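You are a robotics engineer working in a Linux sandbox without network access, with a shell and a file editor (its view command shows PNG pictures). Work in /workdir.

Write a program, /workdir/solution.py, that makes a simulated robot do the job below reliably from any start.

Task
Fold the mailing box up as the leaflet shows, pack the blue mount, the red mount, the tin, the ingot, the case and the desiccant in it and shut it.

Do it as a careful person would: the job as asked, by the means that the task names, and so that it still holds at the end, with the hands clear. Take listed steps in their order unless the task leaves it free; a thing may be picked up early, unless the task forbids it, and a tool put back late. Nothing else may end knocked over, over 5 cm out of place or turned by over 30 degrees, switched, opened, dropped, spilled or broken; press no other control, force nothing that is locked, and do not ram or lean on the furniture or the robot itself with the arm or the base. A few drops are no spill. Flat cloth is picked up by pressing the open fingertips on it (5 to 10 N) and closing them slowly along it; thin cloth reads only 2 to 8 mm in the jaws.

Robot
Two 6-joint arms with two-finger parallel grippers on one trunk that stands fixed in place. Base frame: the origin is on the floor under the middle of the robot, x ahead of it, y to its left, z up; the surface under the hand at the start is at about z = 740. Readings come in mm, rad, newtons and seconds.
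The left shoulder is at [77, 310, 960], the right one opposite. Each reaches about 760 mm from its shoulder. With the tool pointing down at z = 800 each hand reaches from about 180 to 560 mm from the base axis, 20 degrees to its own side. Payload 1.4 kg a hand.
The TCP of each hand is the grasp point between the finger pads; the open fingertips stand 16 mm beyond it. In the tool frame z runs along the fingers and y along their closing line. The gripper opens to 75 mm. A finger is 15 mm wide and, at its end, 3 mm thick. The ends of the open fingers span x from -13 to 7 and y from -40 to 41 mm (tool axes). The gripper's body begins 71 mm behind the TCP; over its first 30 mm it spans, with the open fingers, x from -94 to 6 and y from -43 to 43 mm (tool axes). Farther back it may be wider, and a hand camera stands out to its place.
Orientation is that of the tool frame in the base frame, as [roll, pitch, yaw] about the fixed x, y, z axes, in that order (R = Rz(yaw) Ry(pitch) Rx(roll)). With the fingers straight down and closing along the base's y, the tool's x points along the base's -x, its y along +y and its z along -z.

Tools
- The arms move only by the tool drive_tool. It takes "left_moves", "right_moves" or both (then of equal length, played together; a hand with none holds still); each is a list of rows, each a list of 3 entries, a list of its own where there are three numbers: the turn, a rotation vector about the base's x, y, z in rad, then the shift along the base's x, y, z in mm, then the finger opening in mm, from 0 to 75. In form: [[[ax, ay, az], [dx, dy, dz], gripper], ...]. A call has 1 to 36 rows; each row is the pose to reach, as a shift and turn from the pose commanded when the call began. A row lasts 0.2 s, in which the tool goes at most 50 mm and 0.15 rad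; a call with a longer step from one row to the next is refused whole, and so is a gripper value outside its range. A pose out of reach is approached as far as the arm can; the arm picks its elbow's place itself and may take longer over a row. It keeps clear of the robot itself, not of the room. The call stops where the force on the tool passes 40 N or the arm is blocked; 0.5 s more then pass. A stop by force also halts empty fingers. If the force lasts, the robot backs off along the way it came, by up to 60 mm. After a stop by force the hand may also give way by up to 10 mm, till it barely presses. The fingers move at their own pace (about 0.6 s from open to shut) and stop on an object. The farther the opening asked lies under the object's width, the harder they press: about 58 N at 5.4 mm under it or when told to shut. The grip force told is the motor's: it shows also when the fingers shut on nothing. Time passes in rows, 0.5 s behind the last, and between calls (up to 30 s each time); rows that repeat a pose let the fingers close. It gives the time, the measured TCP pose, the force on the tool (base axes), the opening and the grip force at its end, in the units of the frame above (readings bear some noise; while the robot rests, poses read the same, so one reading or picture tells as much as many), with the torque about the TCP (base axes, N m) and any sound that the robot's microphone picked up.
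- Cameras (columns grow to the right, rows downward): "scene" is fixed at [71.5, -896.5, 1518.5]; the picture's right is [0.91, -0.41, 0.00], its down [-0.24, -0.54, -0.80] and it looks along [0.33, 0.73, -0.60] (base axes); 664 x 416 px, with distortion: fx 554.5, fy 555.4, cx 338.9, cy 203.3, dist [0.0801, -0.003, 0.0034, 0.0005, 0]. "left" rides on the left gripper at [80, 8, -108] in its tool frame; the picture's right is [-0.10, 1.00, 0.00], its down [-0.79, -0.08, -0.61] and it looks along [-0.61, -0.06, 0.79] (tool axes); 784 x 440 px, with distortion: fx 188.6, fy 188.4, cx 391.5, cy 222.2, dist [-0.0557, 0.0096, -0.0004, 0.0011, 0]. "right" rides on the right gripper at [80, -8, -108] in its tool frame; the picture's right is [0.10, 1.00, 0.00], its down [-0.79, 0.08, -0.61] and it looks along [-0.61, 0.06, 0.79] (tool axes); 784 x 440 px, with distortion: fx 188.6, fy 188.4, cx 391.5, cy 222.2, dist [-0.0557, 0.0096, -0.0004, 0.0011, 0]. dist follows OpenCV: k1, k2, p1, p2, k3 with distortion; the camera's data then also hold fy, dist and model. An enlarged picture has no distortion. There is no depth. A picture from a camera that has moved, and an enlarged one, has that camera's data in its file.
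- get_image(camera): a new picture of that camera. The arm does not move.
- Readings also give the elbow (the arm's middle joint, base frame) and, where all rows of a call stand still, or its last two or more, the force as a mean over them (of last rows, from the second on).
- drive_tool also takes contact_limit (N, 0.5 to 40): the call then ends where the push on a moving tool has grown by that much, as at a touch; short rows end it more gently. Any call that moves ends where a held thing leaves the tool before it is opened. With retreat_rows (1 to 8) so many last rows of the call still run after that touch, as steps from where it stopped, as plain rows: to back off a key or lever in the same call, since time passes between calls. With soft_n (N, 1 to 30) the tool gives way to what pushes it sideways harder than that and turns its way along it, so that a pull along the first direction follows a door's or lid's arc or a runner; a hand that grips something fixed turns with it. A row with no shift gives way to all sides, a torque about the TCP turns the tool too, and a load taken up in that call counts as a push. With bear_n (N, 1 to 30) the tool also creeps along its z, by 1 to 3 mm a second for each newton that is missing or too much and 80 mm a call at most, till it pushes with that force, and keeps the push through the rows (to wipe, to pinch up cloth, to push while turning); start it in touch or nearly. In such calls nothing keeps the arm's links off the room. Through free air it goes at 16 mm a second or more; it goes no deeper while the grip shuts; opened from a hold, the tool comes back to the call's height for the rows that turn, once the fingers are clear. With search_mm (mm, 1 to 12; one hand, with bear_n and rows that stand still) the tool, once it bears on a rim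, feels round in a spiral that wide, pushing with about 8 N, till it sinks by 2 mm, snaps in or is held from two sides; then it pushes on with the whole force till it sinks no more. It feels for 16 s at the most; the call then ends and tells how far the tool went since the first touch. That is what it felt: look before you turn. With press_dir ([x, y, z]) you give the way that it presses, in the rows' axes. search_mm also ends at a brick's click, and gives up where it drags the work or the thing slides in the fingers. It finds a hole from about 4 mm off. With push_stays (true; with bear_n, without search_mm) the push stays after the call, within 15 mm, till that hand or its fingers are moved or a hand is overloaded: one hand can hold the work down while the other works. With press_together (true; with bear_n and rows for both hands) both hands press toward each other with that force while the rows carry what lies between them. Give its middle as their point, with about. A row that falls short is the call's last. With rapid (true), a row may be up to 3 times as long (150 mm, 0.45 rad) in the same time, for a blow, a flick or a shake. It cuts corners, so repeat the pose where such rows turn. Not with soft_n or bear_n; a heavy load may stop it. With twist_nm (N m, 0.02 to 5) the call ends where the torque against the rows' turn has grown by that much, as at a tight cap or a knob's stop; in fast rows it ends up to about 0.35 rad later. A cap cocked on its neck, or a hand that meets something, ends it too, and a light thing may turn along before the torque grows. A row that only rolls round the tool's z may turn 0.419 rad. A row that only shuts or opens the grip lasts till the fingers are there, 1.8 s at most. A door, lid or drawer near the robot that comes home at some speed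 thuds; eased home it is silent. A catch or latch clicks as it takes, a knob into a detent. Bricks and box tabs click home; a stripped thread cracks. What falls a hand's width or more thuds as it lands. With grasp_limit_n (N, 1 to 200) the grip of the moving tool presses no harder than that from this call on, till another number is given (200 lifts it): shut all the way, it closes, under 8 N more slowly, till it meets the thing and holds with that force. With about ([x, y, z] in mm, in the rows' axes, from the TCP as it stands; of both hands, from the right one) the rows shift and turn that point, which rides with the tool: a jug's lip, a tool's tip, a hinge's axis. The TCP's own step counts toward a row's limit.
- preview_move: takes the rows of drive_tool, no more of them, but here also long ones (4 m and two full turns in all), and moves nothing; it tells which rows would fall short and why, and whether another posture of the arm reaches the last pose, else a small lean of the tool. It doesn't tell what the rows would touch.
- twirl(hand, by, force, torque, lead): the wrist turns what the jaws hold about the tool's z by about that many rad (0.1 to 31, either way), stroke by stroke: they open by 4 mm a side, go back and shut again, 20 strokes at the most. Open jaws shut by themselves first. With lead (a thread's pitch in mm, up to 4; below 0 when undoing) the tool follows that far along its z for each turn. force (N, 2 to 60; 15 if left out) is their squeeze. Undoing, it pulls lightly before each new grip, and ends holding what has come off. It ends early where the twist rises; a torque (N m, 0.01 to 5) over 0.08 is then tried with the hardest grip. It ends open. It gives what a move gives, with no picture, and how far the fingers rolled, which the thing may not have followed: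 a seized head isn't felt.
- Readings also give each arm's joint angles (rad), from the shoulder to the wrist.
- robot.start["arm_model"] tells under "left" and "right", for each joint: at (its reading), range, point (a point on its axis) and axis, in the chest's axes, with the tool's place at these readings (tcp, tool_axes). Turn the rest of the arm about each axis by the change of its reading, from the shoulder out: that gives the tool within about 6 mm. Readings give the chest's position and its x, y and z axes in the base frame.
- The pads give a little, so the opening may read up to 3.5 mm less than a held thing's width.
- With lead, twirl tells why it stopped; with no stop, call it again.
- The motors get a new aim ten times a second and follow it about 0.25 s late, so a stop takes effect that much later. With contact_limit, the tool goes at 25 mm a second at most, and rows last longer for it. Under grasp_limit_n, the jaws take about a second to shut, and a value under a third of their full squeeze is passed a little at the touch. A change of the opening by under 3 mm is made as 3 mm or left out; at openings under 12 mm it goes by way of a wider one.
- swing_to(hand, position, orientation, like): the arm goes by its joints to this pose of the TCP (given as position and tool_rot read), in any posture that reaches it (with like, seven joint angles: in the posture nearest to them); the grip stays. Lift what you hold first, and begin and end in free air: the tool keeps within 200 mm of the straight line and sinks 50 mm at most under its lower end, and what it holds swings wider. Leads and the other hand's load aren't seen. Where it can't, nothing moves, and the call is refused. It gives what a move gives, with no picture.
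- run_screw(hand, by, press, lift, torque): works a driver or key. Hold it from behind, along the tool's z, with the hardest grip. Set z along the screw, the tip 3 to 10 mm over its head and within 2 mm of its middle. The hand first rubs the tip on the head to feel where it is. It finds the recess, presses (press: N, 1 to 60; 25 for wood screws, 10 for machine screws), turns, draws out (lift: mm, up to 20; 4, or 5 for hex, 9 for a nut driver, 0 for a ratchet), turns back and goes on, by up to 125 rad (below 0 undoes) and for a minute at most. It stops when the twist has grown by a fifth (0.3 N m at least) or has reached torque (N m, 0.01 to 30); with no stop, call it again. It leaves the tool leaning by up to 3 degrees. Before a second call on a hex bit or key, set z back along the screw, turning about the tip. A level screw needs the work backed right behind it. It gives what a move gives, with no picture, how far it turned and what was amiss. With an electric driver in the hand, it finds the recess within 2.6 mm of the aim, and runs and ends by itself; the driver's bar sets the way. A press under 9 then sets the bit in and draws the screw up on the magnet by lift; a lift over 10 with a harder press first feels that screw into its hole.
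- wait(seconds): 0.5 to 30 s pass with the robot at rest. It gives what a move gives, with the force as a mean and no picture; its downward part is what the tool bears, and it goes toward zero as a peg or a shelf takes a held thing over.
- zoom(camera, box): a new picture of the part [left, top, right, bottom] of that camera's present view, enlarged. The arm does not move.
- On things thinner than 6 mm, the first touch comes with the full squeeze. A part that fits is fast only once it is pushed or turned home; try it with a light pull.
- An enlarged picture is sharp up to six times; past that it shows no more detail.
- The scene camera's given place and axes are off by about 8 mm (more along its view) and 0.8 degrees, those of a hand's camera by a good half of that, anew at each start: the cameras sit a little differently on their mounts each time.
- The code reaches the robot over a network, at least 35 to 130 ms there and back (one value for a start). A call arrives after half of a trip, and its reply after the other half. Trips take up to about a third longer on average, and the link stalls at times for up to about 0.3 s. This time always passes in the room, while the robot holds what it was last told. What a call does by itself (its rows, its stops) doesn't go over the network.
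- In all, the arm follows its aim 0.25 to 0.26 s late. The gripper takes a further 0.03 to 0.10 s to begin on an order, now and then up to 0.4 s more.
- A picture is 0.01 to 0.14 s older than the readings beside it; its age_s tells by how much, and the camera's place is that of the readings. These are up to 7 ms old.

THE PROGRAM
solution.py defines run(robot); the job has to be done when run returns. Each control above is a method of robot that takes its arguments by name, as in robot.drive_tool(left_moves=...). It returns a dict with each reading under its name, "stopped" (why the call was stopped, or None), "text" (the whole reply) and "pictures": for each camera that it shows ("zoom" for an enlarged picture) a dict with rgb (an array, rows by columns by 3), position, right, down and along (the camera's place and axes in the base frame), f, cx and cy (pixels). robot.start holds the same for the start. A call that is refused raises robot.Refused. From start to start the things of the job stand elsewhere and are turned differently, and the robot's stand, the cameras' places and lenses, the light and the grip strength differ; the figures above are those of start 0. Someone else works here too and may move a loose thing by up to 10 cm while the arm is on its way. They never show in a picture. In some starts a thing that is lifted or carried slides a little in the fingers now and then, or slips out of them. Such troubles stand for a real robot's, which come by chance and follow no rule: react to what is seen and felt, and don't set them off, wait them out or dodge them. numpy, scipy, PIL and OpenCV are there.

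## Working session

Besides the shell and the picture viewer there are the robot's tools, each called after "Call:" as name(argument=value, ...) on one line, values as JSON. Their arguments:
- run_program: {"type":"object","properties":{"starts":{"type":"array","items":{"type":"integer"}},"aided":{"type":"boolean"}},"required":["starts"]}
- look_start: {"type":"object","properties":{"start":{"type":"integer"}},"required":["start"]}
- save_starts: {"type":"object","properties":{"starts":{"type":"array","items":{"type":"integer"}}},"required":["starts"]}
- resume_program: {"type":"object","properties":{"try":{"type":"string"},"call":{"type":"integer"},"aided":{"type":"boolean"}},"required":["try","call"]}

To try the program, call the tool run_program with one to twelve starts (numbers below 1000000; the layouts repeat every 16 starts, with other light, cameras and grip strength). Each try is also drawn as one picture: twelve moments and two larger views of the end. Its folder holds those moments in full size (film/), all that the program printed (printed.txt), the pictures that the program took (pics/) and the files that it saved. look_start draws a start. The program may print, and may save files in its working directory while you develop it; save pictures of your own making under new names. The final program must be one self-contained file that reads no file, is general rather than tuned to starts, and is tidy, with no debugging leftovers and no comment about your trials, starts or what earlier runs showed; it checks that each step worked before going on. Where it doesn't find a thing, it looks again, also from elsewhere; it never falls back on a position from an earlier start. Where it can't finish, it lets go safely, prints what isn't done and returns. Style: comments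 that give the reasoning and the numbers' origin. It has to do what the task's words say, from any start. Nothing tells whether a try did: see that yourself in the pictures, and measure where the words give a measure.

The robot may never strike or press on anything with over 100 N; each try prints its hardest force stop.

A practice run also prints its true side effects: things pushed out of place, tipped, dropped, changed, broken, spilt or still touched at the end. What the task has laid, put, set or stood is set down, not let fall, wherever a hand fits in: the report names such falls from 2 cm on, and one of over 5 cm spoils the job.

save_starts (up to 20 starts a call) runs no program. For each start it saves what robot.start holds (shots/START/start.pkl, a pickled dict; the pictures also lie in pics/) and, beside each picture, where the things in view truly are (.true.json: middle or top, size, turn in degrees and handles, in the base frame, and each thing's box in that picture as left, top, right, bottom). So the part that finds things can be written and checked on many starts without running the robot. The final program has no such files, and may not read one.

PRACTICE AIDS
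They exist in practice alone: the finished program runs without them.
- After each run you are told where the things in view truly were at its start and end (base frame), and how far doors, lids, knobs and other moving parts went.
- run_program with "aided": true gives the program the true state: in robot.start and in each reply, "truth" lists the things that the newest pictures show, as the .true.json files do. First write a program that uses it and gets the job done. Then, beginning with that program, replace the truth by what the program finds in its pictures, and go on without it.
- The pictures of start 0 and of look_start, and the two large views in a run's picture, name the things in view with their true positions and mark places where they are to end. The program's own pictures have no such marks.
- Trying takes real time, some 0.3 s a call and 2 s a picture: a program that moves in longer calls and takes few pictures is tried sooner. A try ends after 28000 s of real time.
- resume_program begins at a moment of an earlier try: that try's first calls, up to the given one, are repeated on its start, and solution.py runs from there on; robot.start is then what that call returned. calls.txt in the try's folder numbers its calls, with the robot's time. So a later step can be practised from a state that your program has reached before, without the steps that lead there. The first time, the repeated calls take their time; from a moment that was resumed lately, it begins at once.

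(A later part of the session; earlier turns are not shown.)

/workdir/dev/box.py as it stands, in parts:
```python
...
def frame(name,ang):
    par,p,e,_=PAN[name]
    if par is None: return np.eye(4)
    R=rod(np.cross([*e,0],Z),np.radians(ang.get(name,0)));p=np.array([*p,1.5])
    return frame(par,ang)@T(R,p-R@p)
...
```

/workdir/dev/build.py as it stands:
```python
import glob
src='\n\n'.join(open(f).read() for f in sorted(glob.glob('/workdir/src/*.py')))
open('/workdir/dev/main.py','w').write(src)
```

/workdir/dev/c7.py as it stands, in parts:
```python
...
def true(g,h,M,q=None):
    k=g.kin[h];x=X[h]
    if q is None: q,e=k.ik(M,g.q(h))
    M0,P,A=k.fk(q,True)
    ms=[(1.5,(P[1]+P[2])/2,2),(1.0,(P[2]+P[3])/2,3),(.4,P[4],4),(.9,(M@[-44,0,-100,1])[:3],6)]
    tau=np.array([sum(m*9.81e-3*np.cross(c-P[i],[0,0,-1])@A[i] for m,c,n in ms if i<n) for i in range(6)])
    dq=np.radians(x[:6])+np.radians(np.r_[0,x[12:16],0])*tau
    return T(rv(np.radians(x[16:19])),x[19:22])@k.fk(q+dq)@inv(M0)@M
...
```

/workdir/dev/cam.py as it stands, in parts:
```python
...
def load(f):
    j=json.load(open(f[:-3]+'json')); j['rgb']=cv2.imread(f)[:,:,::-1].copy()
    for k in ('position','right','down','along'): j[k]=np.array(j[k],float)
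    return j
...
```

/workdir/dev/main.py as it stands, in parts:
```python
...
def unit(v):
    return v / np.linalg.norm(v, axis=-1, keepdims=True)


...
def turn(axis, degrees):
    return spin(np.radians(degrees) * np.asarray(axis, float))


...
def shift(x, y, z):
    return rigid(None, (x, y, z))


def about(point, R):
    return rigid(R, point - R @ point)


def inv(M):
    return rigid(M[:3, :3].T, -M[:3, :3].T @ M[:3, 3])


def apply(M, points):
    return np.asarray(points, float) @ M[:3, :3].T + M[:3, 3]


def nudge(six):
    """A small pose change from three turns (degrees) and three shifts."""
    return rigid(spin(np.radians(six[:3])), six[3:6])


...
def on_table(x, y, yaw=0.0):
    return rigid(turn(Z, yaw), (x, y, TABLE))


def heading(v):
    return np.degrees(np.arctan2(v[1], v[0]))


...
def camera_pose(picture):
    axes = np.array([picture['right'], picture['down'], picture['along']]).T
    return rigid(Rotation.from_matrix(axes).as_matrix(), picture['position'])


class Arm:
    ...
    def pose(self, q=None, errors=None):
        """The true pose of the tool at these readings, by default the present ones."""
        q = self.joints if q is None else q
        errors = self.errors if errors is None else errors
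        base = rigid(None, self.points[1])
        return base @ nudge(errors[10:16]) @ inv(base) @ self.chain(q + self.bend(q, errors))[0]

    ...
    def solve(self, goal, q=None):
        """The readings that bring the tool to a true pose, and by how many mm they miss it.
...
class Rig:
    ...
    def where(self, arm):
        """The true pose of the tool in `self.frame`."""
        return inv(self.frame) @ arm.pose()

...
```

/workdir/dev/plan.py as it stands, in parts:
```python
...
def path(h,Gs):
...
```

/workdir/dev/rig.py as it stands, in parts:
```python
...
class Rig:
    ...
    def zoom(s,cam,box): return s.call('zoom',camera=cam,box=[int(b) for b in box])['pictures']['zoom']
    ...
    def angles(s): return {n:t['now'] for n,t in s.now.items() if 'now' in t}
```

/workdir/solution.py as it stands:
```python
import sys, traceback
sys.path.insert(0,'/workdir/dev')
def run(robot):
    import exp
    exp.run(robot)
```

View /workdir/tmp/m0.png

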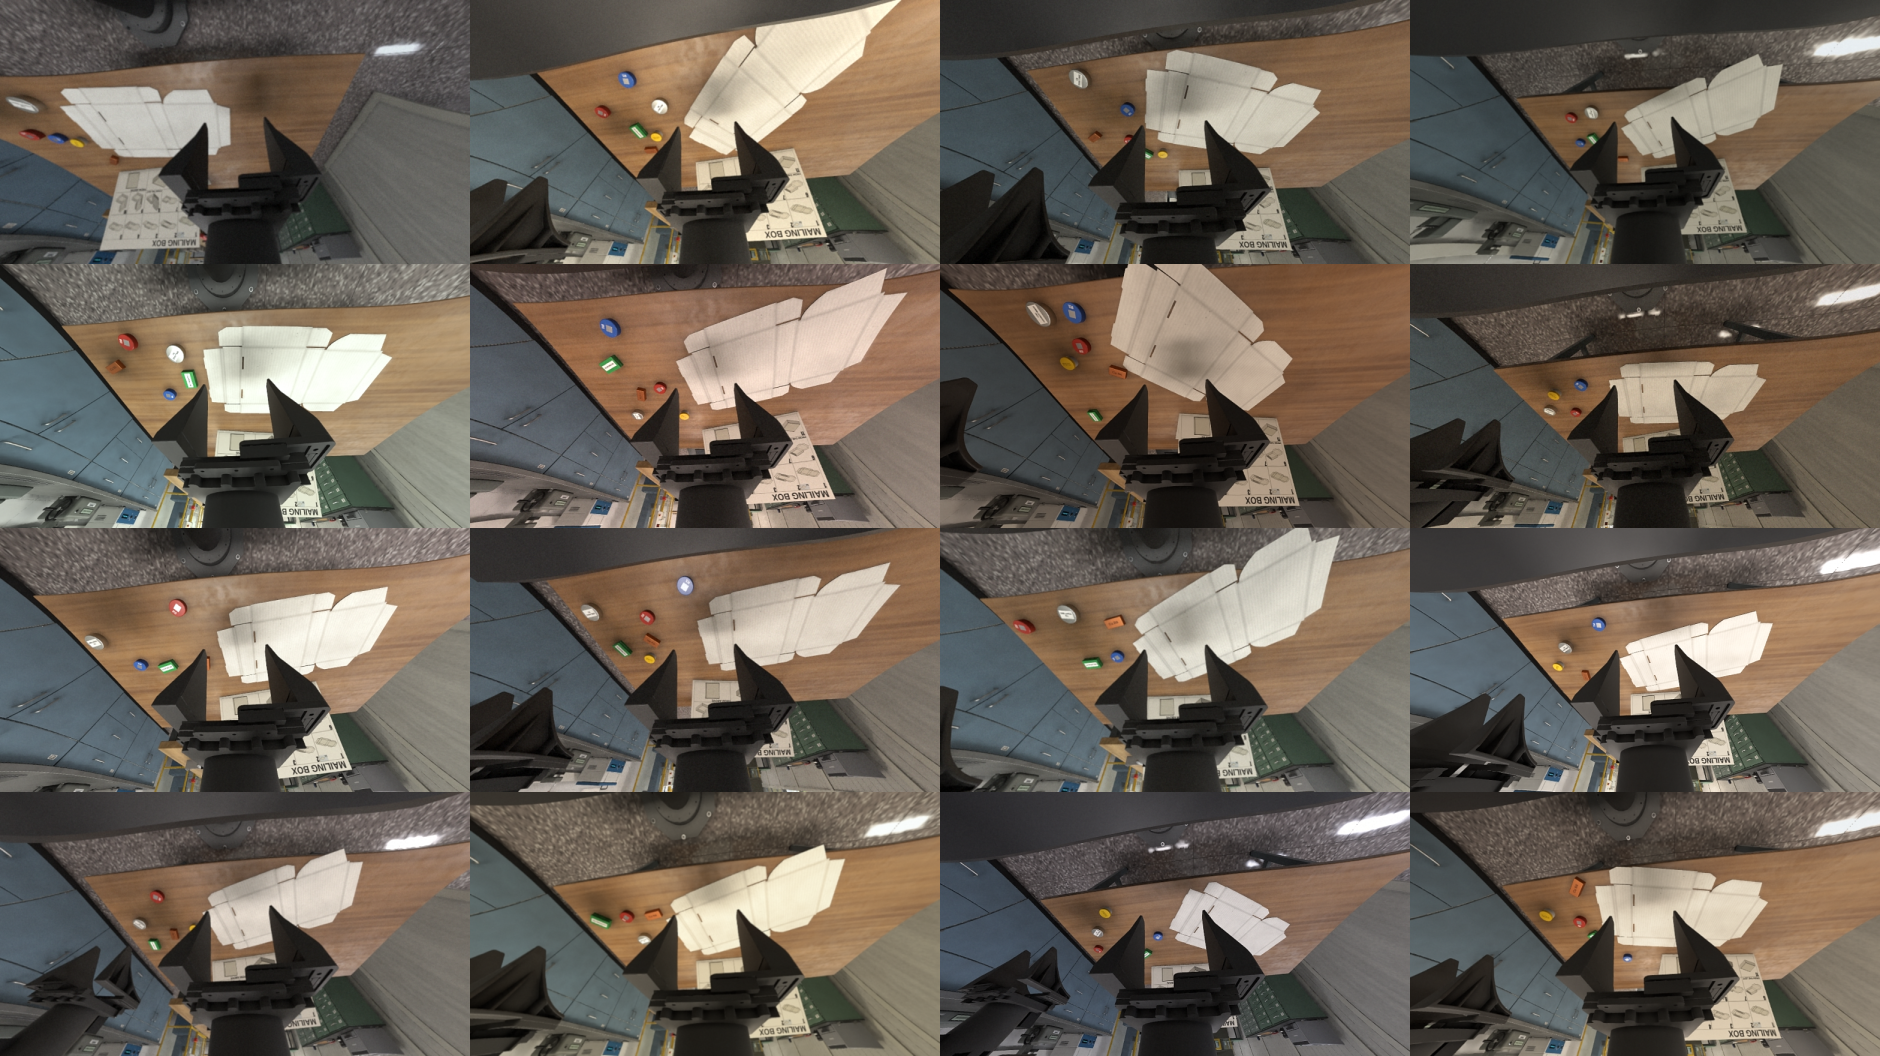

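```bash
cd /workdir && for r in runs/0[2-5]*; do n=$(ls $r/pics 2>/dev/null| grep -c -E 'left.png|right.png'); z=$(ls $r/pics 2>/dev/null| grep -c zoom.png); echo -n "$(basename $r):$n/$z "; done; python3 - <<'E'
import glob,cv2,numpy as np
f=[x for x in sorted(glob.glob('/workdir/runs/0[3-5]*/pics/*.png')) if ('left' in x or 'right' in x) and not x.split('/')[-1].startswith('000')]
print(len(f),f[:20])
z=sorted(glob.glob('/workdir/runs/0[3-5]*/pics/*zoom.png'))
pick=(f[:3]+z[::len(z)//9])[:12]
ims=[]
for n in pick:
    im=cv2.resize(cv2.imread(n),(470,290),interpolation=cv2.INTER_AREA);cv2.putText(im,n[14:17]+n.split('/')[-1],(4,16),0,.5,(0,255,255),1);ims.append(im)
while len(ims)%4: ims.append(ims[0]*0)
cv2.imwrite('/workdir/tmp/m0.png',np.vstack([np.hstack(ims[i:i+4]) for i in range(0,len(ims),4)]))
E
```

```text
020_start7:0/18 021_start7:0/7 022_start7:0/9 023_start7:0/13 024_start7:2/6 025_start7:2/9 026_start7:0/7 027_start7:0/7 028_start7:0/7 029_start7:0/8 030_start7:0/4 031_start7:0/10 032_start7:0/7 033_start7:0/6 034_start7:0/11 035_start7:0/1 036_start7:0/12 037_start7:0/11 038_start7:0/9 039_start7:0/6 040_start7:0/7 041_start7:0/17 042_start7:0/9 043_start7:0/6 044_start7:0/6 045_start7:0/8 046_start7:0/7 047_start7:0/7 048_start7:0/2 049_start7:0/18 050_start7:0/2 051_start7:0/17 052_start7:0/9 053_start7:0/11 054_start7:0/11 055_start7:0/12 056_start7:0/9 057_start7:0/20 058_start7:0/13 059_start7:0/16 0 []
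```

View /workdir/tmp/m0.png

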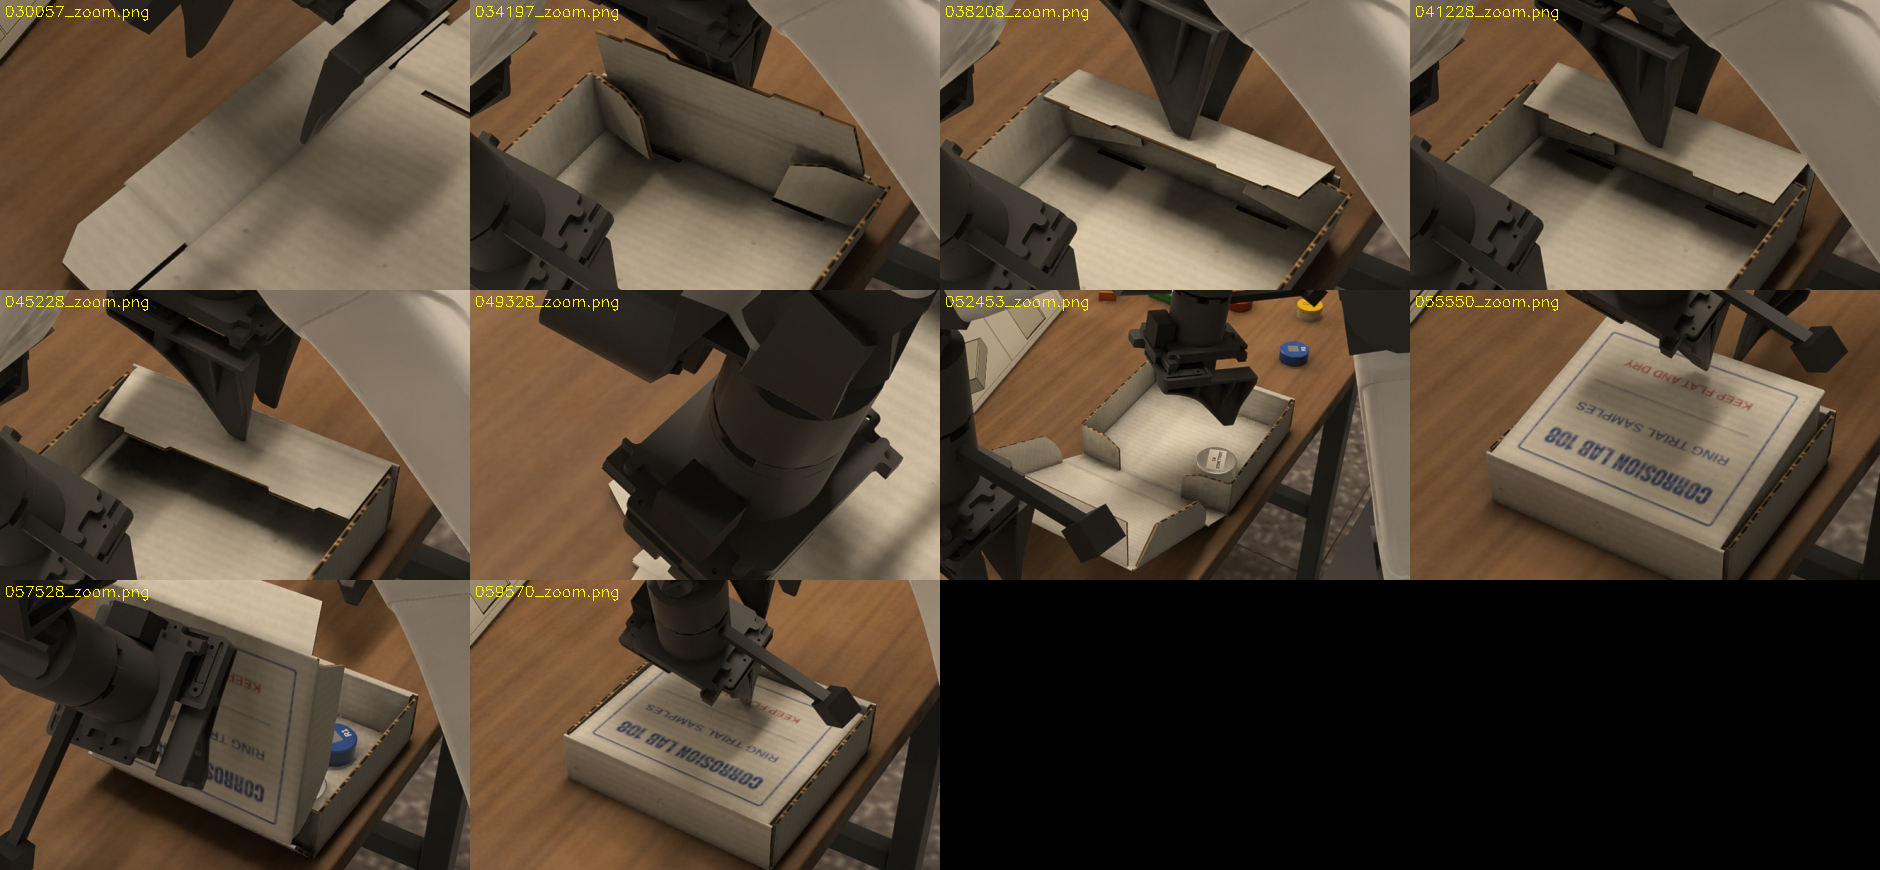

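```bash
cd /workdir; for r in runs/060_*; do ls -l --time-style=full-iso $r/solution.py $r/film.png $r/pics/004_left.png $r/views.pkl | awk '{print $7,$9}'; done; head -5 runs/060_start7/calls.txt; cat dev/plan.py; python3 - <<'E'
import pickle,numpy as np
s,D=pickle.load(open('/workdir/runs/060_start7/views.pkl','rb'))
print({k:(v if k!='rgb' else v.shape) for k,v in D[0][5].items()})
print([k for k in s])
import json
for h in ('left',): print(np.degrees(s['arm_model'][h]['range']))
E
```

```text
00:00:00.000000000 runs/060_start1/film.png
00:00:00.000000000 runs/060_start1/pics/004_left.png
00:13:29.884674622 runs/060_start1/solution.py
00:15:29.653041217 runs/060_start1/views.pkl
00:00:00.000000000 runs/060_start14/film.png
00:00:00.000000000 runs/060_start14/pics/004_left.png
00:13:29.456898576 runs/060_start14/solution.py
00:15:25.429041039 runs/060_start14/views.pkl
00:00:00.000000000 runs/060_start7/film.png
00:00:00.000000000 runs/060_start7/pics/004_left.png
00:13:29.655567238 runs/060_start7/solution.py
00:15:25.561041045 runs/060_start7/views.pkl
1 2.6 s drive_tool
2 6.8 s drive_tool
3 6.9 s get_image
4 8.6 s drive_tool
5 8.7 s get_image
from rig import *
from scipy.spatial import cKDTree
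S7=pickle.load(open('/workdir/shots/7/start.pkl','rb'));K={h:Kin(S7['arm_model'][h]) for h in H}
def boxpts(a,b,st=8):
    return np.stack(np.meshgrid(*[np.linspace(a[i],b[i],max(2,int((b[i]-a[i])/st)+1)) for i in range(3)]),-1).reshape(-1,3)
_c={}
def hand(o):
    if o in _c: return _c[o]
    f=[]
    for z in np.linspace(16,-71,14):
        w=np.interp(-z,[-16,-3,3,15,30,50,71],[3,6,8,12,18,26,28]);xl=np.interp(-z,[-16,5,35,62,71],[-7,-22,-45,-88,-88])
        for sg in (1,-1): f.append(boxpts([xl,0,z],[6,w,z])*[1,sg,1]+[0,sg*o/2,0])
    f+=[boxpts([-96,-44,-95],[8,44,-71],12),boxpts([72,-21,-135],[100,21,-100],12),boxpts([-20,-8,-125],[72,8,-112],12)]
    f.append(np.array([[-44+30*np.cos(a),30*np.sin(a),z] for a in np.linspace(0,6.28,14) for z in np.linspace(-95,-200,9)]))
    _c[o]=np.vstack(f);return _c[o]
def app(M,P): return P@M[:3,:3].T+M[:3,3]
def arm(h,M,q=None):
    if q is None:
        b=np.array([60,300 if h=='left' else -300]);q=np.array([-np.arctan2(M[1,3]-b[1],M[0,3]-b[0]),.8,1.3,1.,1.57,0])
    q,e=K[h].ik(M,q,60);_,Q,A=K[h].fk(q,True)
    L=lambda a,b,n,r:np.c_[a+np.linspace(0,1,n)[:,None]*(b-a),np.full(n,r)]
    w=app(M,np.array([-44,0,-166.]))
    S=np.vstack([L(Q[1],Q[2],8,45),L(Q[2],Q[3],12,53),L(Q[3]-A[3]*30,Q[3]+A[3]*30,3,42),L(w-A[4]*30,w+A[4]*30,3,52)])
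    mg=np.minimum(q-K[h].lim[:,0],K[h].lim[:,1]-q).min()
    return dict(q=q,e=e,S=S,M=M,mg=np.degrees(mg))
def clear(a,b,oa=0,ob=0):
    A,B=a['S'],b['S'];d=(np.linalg.norm(A[:,None,:3]-B[None,:,:3],axis=2)-A[:,None,3]-B[None,:,3]).min()
    ha,hb=cKDTree(app(a['M'],hand(oa))),cKDTree(app(b['M'],hand(ob)))
    d=min(d,(ha.query(B[:,:3])[0]-B[:,3]).min()+5,(hb.query(A[:,:3])[0]-A[:,3]).min()+5)
    return d,ha.query(hb.data)[0].min()-4
def ori(az,lean=0,lean_az=0):
    a=np.radians(az);l=np.radians(lean_az)
    return rod([-np.sin(l),np.cos(l),0],np.radians(lean))@tool([0,0,-1],[np.cos(a),np.sin(a),0])
def place(B,p,R,pt=(-1,0,16)): return B@T(R,p)@T(p=-np.array(pt,float))
from box import *
import cv2
def pdist(P,name,M):
    L=app(inv(M),P);poly=np.array(PAN[name][3],float);a=poly;b=np.roll(poly,-1,0);d=b-a
    w=L[:,None,:2]-a;t=np.clip((w*d).sum(2)/(d*d).sum(1),0,1);e=np.linalg.norm(w-t[...,None]*d,axis=2).min(1)
    cr=(((a[:,1]>L[:,None,1])!=(b[:,1]>L[:,None,1]))&(L[:,None,0]<d[:,0]*(L[:,None,1]-a[:,1])/(d[:,1]+1e-9)+a[:,0])).sum(1)%2
    return np.hypot(np.where(cr,0,e),L[:,2]-1.5)-1.5
def room(a,o,B,ang,skip=(),far=False):
    P=hand(o)
    if far: P=P[P[:,2]<-20]
    P=app(a['M'],P);c={n:pdist(P,n,B@frame(n,ang)).min() for n in PAN if n not in skip}
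    c['table']=min(P[:,2].min()-740,(a['S'][:,2]-a['S'][:,3]).min()-740)
    k=min(c,key=c.get);return c[k],k
def Bof(x,y,yaw=0): return T(rod([0,0,1],np.radians(yaw)),[x,y,740])
def path(h,Gs):
    q=None;out=[]
    for G in Gs:
        a=arm(h,G,q)
        if q is None and a['e']>1:
            for j6 in (-1.5,1.5):
                b=np.array([60,300 if h=='left' else -300]);a2=arm(h,G,np.array([-np.arctan2(G[1,3]-b[1],G[0,3]-b[0]),.8,1.3,1.,1.57,j6]))
                if a2['e']<a['e']: a=a2
        out.append(a);q=a['q']
        if a['e']>1: return None
    return out
def wristx(a): return min(app(a['M'],np.array([-44,0,-166.]))[0],app(a['M'],np.array([-44,0,-240.]))[0]+10,app(a['M'],np.array([88,0,-118.]))[0]+25)
{'position': array([285.9, 472.7, 969.7]), 'right': array([ 0.5943,  0.7567, -0.2723]), 'down': array([ 0.466 , -0.0482,  0.8835]), 'along': array([ 0.6554, -0.6519, -0.3812]), 'f': 188.6, 'cx': 391.5, 'cy': 222.2, 'fy': 188.4, 'dist': array([-0.0557,  0.0096, -0.0004,  0.0011,  0.    ]), 'model': 'radial', 'age_s': 0.098, 'rgb': (440, 784, 3)}
['stopped', 'text', 't', 'left_position', 'left_tool_rot', 'left_contact_force', 'left_torque', 'left_opening', 'left_grip_force', 'left_joint angles', 'left_elbow', 'right_position', 'right_tool_rot', 'right_contact_force', 'right_torque', 'right_opening', 'right_grip_force', 'right_joint angles', 'right_elbow', 'chest position', 'chest axes', 'pictures', 'arm_model']
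[[-148.0001551   173.00002258]
 [ -88.0000148   118.00008495]
 [   0.            0.        ]
 [   2.00019566  175.00021824]
 [ -88.0000148    88.0000148 ]
 [   2.00019566  178.00022526]
 [-118.00008495  118.00008495]]
```

```bash
cd /workdir && cat > src/b_box.py <<'E'
# ---------------------------------------------------------------- the box

# The box frame lies on the table under the middle of the box's floor. Its y ("v") runs from the
# front wall to the lid, its x ("u") from the side near the robot to the far one. The outlines
# are those of the flat blank, measured in pictures. A hinge's angle is 0 when it is flat.
CARD = 3.0


class Panel:
    def __init__(self, parent, hinge, out, outline, span):
        self.parent, self.span = parent, span  # span: the angles that its hinge can have
        self.hinge = np.array([*hinge, CARD / 2])
        self.out = np.array([*out, 0.0])  # from the hinge across the panel
        self.axis = np.cross(self.out, Z)
        self.along = np.abs(self.axis)
        corners = np.array(outline, float)
        if cv2.contourArea(corners.astype(np.float32), True) < 0:
            corners = corners[::-1]
        self.corners = corners
        self.length = ((corners - hinge) @ out).max()
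        hull = cv2.convexHull(corners.astype(np.float32))[:, 0].astype(float)
        sides = unit(np.roll(hull, -1, 0) - hull)
        self.walls = np.c_[sides[:, 1], -sides[:, 0]]
        self.limits = (self.walls * hull).sum(1)

    def covers(self, points, margin=0.0):
        return (points[..., :2] @ self.walls.T < self.limits + margin).all(-1)


def make_panels():
    def both(half):
        return half + [(-u, v) for u, v in reversed(half)]

    tabs = [(93, -141.3), (90.5, -184), (70, -184), (69, -187), (37, -187), (36, -184)]
    ear = [(99.5, 83.3), (143, 83.3), (143, 119), (134, 140), (99.5, 140)]
    wing = [(92.5, 139), (95, 139), (104.5, 146), (121, 164), (133, 184), (133, 275), (92.5, 290)]
    side = [(96.5, -83.3), (145, -83.3), (145, 83.3), (96.5, 83.3)]
    panels = {
        'floor': Panel(None, (0, 0), (0, 1), both([(96.5, -86.6), (96.5, 86.6)]), (0, 0)),
        'front wall': Panel('floor', (0, -86.6), (0, -1), both([(97.5, -86.6), (97.5, -134.7)]), (-2, 100)),
        'wall top': Panel('front wall', (0, -134.7), (0, -1), both([(93, -134.7), (93, -141.3)]), (-10, 100)),
        'inner wall': Panel('wall top', (0, -141.3), (0, -1), both(tabs), (-20, 110)),
        'back wall': Panel('floor', (0, 86.6), (0, 1), both([(97.5, 86.6), (97.5, 134.3)]), (-2, 100)),
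        'lid': Panel('back wall', (0, 134.3), (0, 1), both([(92.5, 134.3), (92.5, 297.6)]), (-30, 100)),
        'flap': Panel('lid', (0, 297.6), (0, 1), both([(87.5, 297.6), (76, 337)]), (-2, 120)),
    }
    for name, s in (('near', -1), ('far', 1)):
        panels[name + ' side'] = Panel('floor', (s * 96.5, 0), (s, 0), [(s * u, v) for u, v in side], (-2, 115))
        panels[name + ' wing'] = Panel('lid', (s * 92.5, 215), (s, 0), [(s * u, v) for u, v in wing], (-2, 115))
        for end, t in (('front', -1), ('back', 1)):
            panels[f'{name} {end} ear'] = Panel(name + ' side', (s * 121, t * 83.3), (0, t),
                                                [(s * u, t * v) for u, v in ear], (-6, 120))
    return panels


PANELS = make_panels()
NAMES = list(PANELS)
HINGES = NAMES[1:]


def lineage(name):
    return [] if name == 'floor' else [name] + lineage(PANELS[name].parent)


def folded(name, angles):
    """Takes a panel's points from the flat blank to where they are in the box frame."""
    M = np.eye(4)
    for link in lineage(name):
        M = about(PANELS[link].hinge, turn(PANELS[link].axis, angles.get(link, 0.0))) @ M
    return M


def rim_points():
    """Points along all outlines: place, outward direction, panel, and whether the edge is cut."""
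    rows = []
    for index, (name, panel) in enumerate(PANELS.items()):
        for a, b in zip(panel.corners, np.roll(panel.corners, -1, 0)):
            length = np.linalg.norm(b - a)
            way = (b - a) / length
            out = np.array([way[1], -way[0]])
            for t in np.linspace(3, length - 3, int(length / 5)) if length > 10 else []:
                point = a + t * way
                joined = any(other.covers(point + out) for other in PANELS.values() if other is not panel)
                rows.append([*point, 0, *out, 0, index, not joined])
    rows = np.array(rows)
    return rows[:, :3], rows[:, 3:6], rows[:, 6].astype(int), rows[:, 7] > 0


RIM, RIM_OUT, RIM_PANEL, RIM_CUT = rim_points()
MOVED_BY = np.array([[hinge in lineage(name) for hinge in HINGES] for name in NAMES])


class Box:
    """What is known of the box: its pose and the angle of each hinge."""

    def __init__(self, pose, angles=None):
        self.pose = pose
        self.angles = dict(angles) if angles else dict.fromkeys(HINGES, 0.0)

    @property
    def place(self):
        return np.array([*self.pose[:2, 3], heading(self.pose[:3, 0])])

    def frames(self):
        frames = {'floor': self.pose}
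        for name in HINGES:
            panel = PANELS[name]
            frames[name] = frames[panel.parent] @ about(panel.hinge, turn(panel.axis, self.angles[name]))
        return np.array([frames[name] for name in NAMES])

    def corners(self):
        return np.vstack([apply(M, np.c_[panel.corners, np.full(len(panel.corners), CARD / 2)])
                          for M, panel in zip(self.frames(), PANELS.values())])

    def hits(self, eye, points, frames=None):
        """For each panel, at which share of the way from the eye to each point it is crossed."""
        shares = []
        for M, panel in zip(self.frames() if frames is None else frames, PANELS.values()):
            a = (eye - M[:3, 3]) @ M[:3, :3]
            d = (points - eye) @ M[:3, :3]
            share = (CARD / 2 - a[2]) / (d[:, 2] + 1e-9)
            shares.append(np.where((share > 0) & panel.covers(a + share[:, None] * d, 0.7), share, np.inf))
        return np.array(shares)

    def edges(self, eye, chosen=slice(None)):
        """The rim points where an eye sees the white face end in a brown cut or in the table.

        Gives their places, outward directions, directions along the edge and panels.
        """
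        frames, panel, cut = self.frames(), RIM_PANEL[chosen], RIM_CUT[chosen]
        R, p = frames[panel, :3, :3], frames[panel, :3, 3]
        points = np.einsum('nij,nj->ni', R, RIM[chosen]) + p
        out, normal = np.einsum('nij,nj->ni', R, RIM_OUT[chosen]), R[:, :, 2]
        sight = unit(eye - points)
        facing = (sight * normal).sum(1)
        points = points + CARD * normal * (facing > 0)[:, None]
        own = np.arange(len(NAMES))[:, None] == panel
        hidden = (np.where(own, np.inf, self.hits(eye, points - 2 * out, frames)) < 0.985).any(0)
        beyond = self.hits(eye, points + 4 * out, frames).min(0)
        brown = cut & ((sight * out).sum(1) > 0.3) & (beyond > 0.985)
        seen = ~hidden & (np.abs(facing) > 0.2) & (brown | np.isinf(beyond))
        return points[seen], out[seen], np.cross(normal, out)[seen], panel[seen]
E
cat > src/c_sight.py <<'E'
# ---------------------------------------------------------------- seeing

class View:
    """A picture with the pose of its camera."""

    def __init__(self, picture, pose):
        self.pose = pose
        self.focal = np.array([picture['f'], picture.get('fy', picture['f'])])
        self.centre = np.array([picture['cx'], picture['cy']])
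        self.lens = picture.get('dist', np.zeros(5))
        self.rgb = cv2.GaussianBlur(picture['rgb'].astype(np.float32), (0, 0), 0.7)
        red, green, blue = np.moveaxis(self.rgb, 2, 0)
        # The light's colour differs, so the wood sets the scale: it is the one large reddish area.
        reddish = (red > 60) & (blue < 0.66 * red) & (green < 0.9 * red) & (green > 0.45 * red) & (blue < green)
        self.wood = np.median(self.rgb[reddish], 0) if reddish.sum() > 500 else np.array([150.0, 100, 65])
        # Paleness is 0 on wood and on cut edges, and about 1 on well lit card.
        self.pale = (blue - self.wood[2] / self.wood[0] * red) / (0.55 * self.wood[0])
        # The hands are dark and grey; edges near them don't count.
        dark = ((red < 0.42 * self.wood[0]) & (blue > 0.75 * red)).astype(np.uint8)
        self.dark = cv2.dilate(cv2.morphologyEx(dark, cv2.MORPH_OPEN, np.ones((5, 5))), np.ones((7, 7)))
        # 1 where it looks like card, -1 where like wood, else 0.
        self.card = np.clip(self.pale / (red + 8) * self.wood[0] * 4 - 1.3, -1, 1) * (self.dark == 0)

    def project(self, points):
        """Pixels of points, and whether they are in the picture."""
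        local = (points - self.pose[:3, 3]) @ self.pose[:3, :3]
        depth = np.maximum(local[..., 2], 1.0)
        x, y = local[..., 0] / depth, local[..., 1] / depth
        k1, k2, p1, p2, k3 = self.lens
        r2 = np.minimum(x * x + y * y, 25)
        gain = 1 + r2 * (k1 + r2 * (k2 + r2 * k3))
        pixels = self.centre + self.focal * np.stack([x * gain + 2 * p1 * x * y + p2 * (r2 + 2 * x * x),
                                                      y * gain + 2 * p2 * x * y + p1 * (r2 + 2 * y * y)], -1)
        inside = (pixels > 3).all(-1) & (pixels < np.array(self.dark.shape[::-1]) - 4).all(-1)
        return pixels, inside & (local[..., 2] > 20) & (r2 < 5)

    def sample(self, image, points):
        """The values of an image at points of the room; 0 outside the picture."""
        pixels, inside = self.project(points)
        column, row = np.moveaxis(np.where(inside[..., None], pixels + 0.5, 0).astype(int), -1, 0)
        return (image[row, column].T * inside.T).T

    def steps(self, points, out, along, reach):
        """Looks across each edge for the step from pale to brown, up to `reach` pixels off.

        Gives each edge's pixel and outward direction, the step's offset and height, and whether
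        the place can be seen at all.
        """
        pixels, inside = self.project(points)
        way = self.project(points + along)[0] - pixels
        across = unit(np.c_[way[:, 1], -way[:, 0]] + 1e-9)
        across *= np.sign(((self.project(points + out)[0] - pixels) * across).sum(1))[:, None]
        offsets = np.arange(-reach - 1.5, reach + 1.6, 0.5)
        line = (pixels[:, None] + offsets[:, None] * across[:, None]).astype(np.float32)
        pale = cv2.remap(self.pale, line[..., 0], line[..., 1], cv2.INTER_LINEAR, borderMode=cv2.BORDER_REPLICATE)
        clear = cv2.remap(self.dark, line[..., 0], line[..., 1], cv2.INTER_NEAREST)[:, 2:-2] == 0
        drop, offsets = (pale[:, :-4] - pale[:, 4:]) * clear, offsets[2:-2]
        best = 1 + (drop * (1 - 0.5 * (offsets / (reach + 1)) ** 2))[:, 1:-1].argmax(1)
        a, b, c = (drop[np.arange(len(best)), best + i] for i in (-1, 0, 1))
        peak = offsets[best] + 0.25 * np.clip((a - c) / np.minimum(a - 2 * b + c, -1e-6), -1, 1)
        return pixels, across, peak, b, inside & clear[:, len(offsets) // 2]


STEP = 0.1  # the least drop of paleness over two pixels that counts as an edge


def evidence(views, box, chosen=slice(None), reach=1.5):
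    """How many rim points lie on an edge of the pictures, and how many should."""
    found = expected = 0
    for view in views:
        points, out, along, _ = box.edges(view.pose[:3, 3], chosen)
        if len(points):
            *_, height, visible = view.steps(points, out, along, reach)
            found += np.clip(height[visible] / STEP - 0.5, 0, 1).sum()
            expected += visible.sum()
    return found, expected


def refine(views, box, doubt, camera_doubt, reaches):
    """Moves the box, its hinges and the cameras till the rim points lie on the pictures' edges.

    `doubt` is the standard deviation of x, y, yaw and each hinge, `camera_doubt` that of a
    camera's turn and shift. Gives the covariance of these and of each camera's six numbers.
    """
    first = 3 + len(HINGES)
    prior = np.r_[doubt, np.tile(np.repeat(camera_doubt, 3), len(views))] ** -2.0
    moved = np.zeros(len(prior))
    for reach in reaches:
        frames, rows, misses = box.frames()[1:], [np.zeros((0, len(prior)))], [[]]
        pivots = np.array([apply(M, PANELS[name].hinge) for M, name in zip(frames, HINGES)])
        axes = np.array([M[:3, :3] @ PANELS[name].axis for M, name in zip(frames, HINGES)])
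        for i, view in enumerate(views):
            eye, R = view.pose[:3, 3], view.pose[:3, :3]
            points, out, along, panel = box.edges(eye)
            pixels, across, offset, height, visible = view.steps(points, out, along, reach)
            # How many pixels an edge moves outward when its point moves by 1 mm along each axis.
            slope = np.column_stack([((view.project(points + 0.1 * axis)[0] - pixels) * across).sum(1) * 10
                                     for axis in (X, Y, Z)])
            J = np.zeros((len(points), len(prior)))
            J[:, :2] = slope[:, :2]
            J[:, 2] = np.radians((np.cross(Z, points - box.pose[:3, 3]) * slope).sum(1))
            swings = np.cross(axes, points[:, None] - pivots)
            J[:, 3:first] = np.radians((swings * slope[:, None]).sum(2)) * MOVED_BY[panel]
            J[:, first + 6 * i:first + 6 * i + 6] = -np.c_[np.radians(np.cross(points - eye, slope) @ R), slope @ R]
            rows.append(J[visible & (height > STEP)])
            misses.append(offset[visible & (height > STEP)])
        J, miss, step = np.vstack(rows), np.concatenate(misses), np.zeros(len(prior))
        # Neighbouring points err alike, so each counts as if it were good to 1 pixel only.
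        for scale in np.geomspace(reach, max(0.5, reach / 5), 5):
            weight = 1 / (1 + ((miss - J @ step) / scale) ** 2)
            knowledge = (J.T * weight) @ J + np.diag(prior)
            step = np.linalg.solve(knowledge, (J.T * weight) @ miss - prior * moved)
        moved += step
        box.pose = on_table(*(box.place + step[:3]))
        for name, change in zip(HINGES, step[3:first]):
            box.angles[name] += change
        for view, six in zip(views, step[first:].reshape(-1, 6)):
            view.pose = view.pose @ nudge(six)
    return np.linalg.inv(knowledge)


def search(views, box, reach, swing, mm=10.0, degrees=5.0):
    """Tries poses round the present one for that with most card inside its rim and wood outside."""
    shifts = np.array(list(itertools.product(np.arange(-reach, reach + 1, mm), repeat=2)))
    yaws = np.arange(-swing, swing + 0.1, degrees)
    score = np.zeros((len(yaws), len(shifts)))
    for view in views:
        points, out, _, _ = box.edges(view.pose[:3, 3], slice(0, None, 3))
        free = np.isinf(box.hits(view.pose[:3, 3], points + 1.2 * mm * out).min(0))
        for sign in (-1, 1):
            spots = (points + sign * 1.2 * mm * out)[free]
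            for i, yaw in enumerate(yaws):
                turned = apply(about(box.pose[:3, 3], turn(Z, yaw)), spots)
                score[i] -= sign * view.sample(view.card, turned + np.c_[shifts, 0 * shifts[:, 0]][:, None]).sum(1)
    i, j = np.unravel_index(score.argmax(), score.shape)
    box.pose = on_table(*(box.place + [*shifts[j], yaws[i]]))
E
cat > dev/draw.py <<'E'
from main import *
def draw(view,box,reach=1.5,s=2,txt=''):
    im=cv2.resize(np.clip(view.rgb[...,::-1],0,255).astype(np.uint8),None,fx=s,fy=s,interpolation=cv2.INTER_LINEAR)
    P,o,a,_=box.edges(view.pose[:3,3])
    if len(P):
        px,ac,off,h,vis=view.steps(P,o,a,reach)
        for p,hh,v in zip(px,h,vis):
            if np.abs(p).max()<3000: cv2.circle(im,tuple(np.round((p+.5)*s-.5).astype(int).tolist()),1+(s>1),(255,0,0) if not v else (0,255,0) if hh>STEP else (0,0,255),-1)
    cv2.putText(im,txt,(4,18*s),0,.55*s,(0,255,255),s);return im
def sheet(ims,cols,w=None,f='/workdir/tmp/m0.png'):
    if w: ims=[cv2.resize(i,(w,int(w*ims[0].shape[0]/ims[0].shape[1])),interpolation=cv2.INTER_AREA) for i in ims]
    ims=list(ims)
    while len(ims)%cols: ims.append(ims[0]*0)
    cv2.imwrite(f,np.vstack([np.hstack(ims[i:i+cols]) for i in range(0,len(ims),cols)]))
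E
cat > tmp/t1.py <<'E'
import sys;sys.path.insert(0,'/workdir/dev')
from draw import *
import pickle,json,time
np.set_printoptions(precision=1,suppress=True,linewidth=200)
ims=[]
for k in range(16):
    S=pickle.load(open(f'/workdir/shots/{k}/start.pkl','rb'));t=json.load(open(f'/workdir/shots/{k}/pics/000_scene.true.json'))['things'][0]
    t0=time.time();v=View(S['pictures']['left'],camera_pose(S['pictures']['left']))
    b=Box(on_table(420,170,0));search([v],b,160,70,16,7);p0=b.place
    C=refine([v],b,np.r_[.01,.01,.01,np.full(14,.01)],(5,30),(24,18,12,8,5,3,2,2))
    print(k,p0,t['centre'],t['yaw'],np.array(evidence([v],b)),v.wood,round(time.time()-t0,2))
    ims.append(draw(v,b,s=1))
sheet(ims,4,480)
E
python3 dev/build.py && python3 tmp/t1.py
```

```text
0 [452. 138.  -7.] [472.0, 135.0, 741.0] -4.0 [297.1 308. ] [111.8  85.8  63.8] 0.2
1 [372. 154.  49.] [362.0, 145.0, 741.0] 48.0 [235.4 266. ] [163.3 125.9  90.8] 0.2
2 [388. 154. -14.] [363.0, 121.0, 741.0] -15.0 [292.5 304. ] [125.1  95.8  69.9] 0.2
3 [436. 170.  21.] [440.0, 158.0, 741.0] 25.0 [317.3 334. ] [117.2  91.3  67.1] 0.2
4 [420. 202.  -7.] [419.0, 184.0, 741.0] -2.0 [284. 285.] [161.8 132.5  96.5] 0.2
5 [388. 250.  14.] [380.0, 240.0, 741.0] 16.0 [318.1 333. ] [152.6 109.9  82.6] 0.18
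6 [340. 250. -35.] [342.0, 243.0, 741.0] -33.0 [266.7 302. ] [121.8  84.6  57.6] 0.19
7 [452.  90.  -7.] [468.0, 92.0, 741.0] -3.0 [284.1 357. ] [122.4  88.5  60.2] 0.2
8 [452. 218.   7.] [442.0, 260.0, 741.0] 6.0 [312.3 325. ] [158.9 123.6  90.9] 0.19
9 [356. 122.   7.] [374.0, 107.0, 741.0] 7.0 [319.8 331. ] [135.8 100.7  73.4] 0.2
10 [404. 138.  21.] [409.0, 154.0, 741.0] 24.0 [295.7 299. ] [143.2 112.1  84. ] 0.2
11 [484. 122.   7.] [486.0, 104.0, 741.0] 12.0 [299.9 306. ] [162.3 124.7  92.7] 0.2
12 [436. 122.  14.] [432.0, 135.0, 741.0] 17.0 [295.1 303. ] [135.3 103.4  79.5] 0.19
13 [468. 170.  14.] [478.0, 179.0, 741.0] 16.0 [307.2 354. ] [160.9 122.8  84.4] 0.2
14 [468. 218. -28.] [496.0, 235.0, 741.0] -31.0 [240.3 242. ] [131.4 100.6  79.7] 0.2
15 [452. 138.  -7.] [448.0, 135.0, 741.0] -10.0 [274.7 300. ] [151.4 114.5  83.6] 0.2
```

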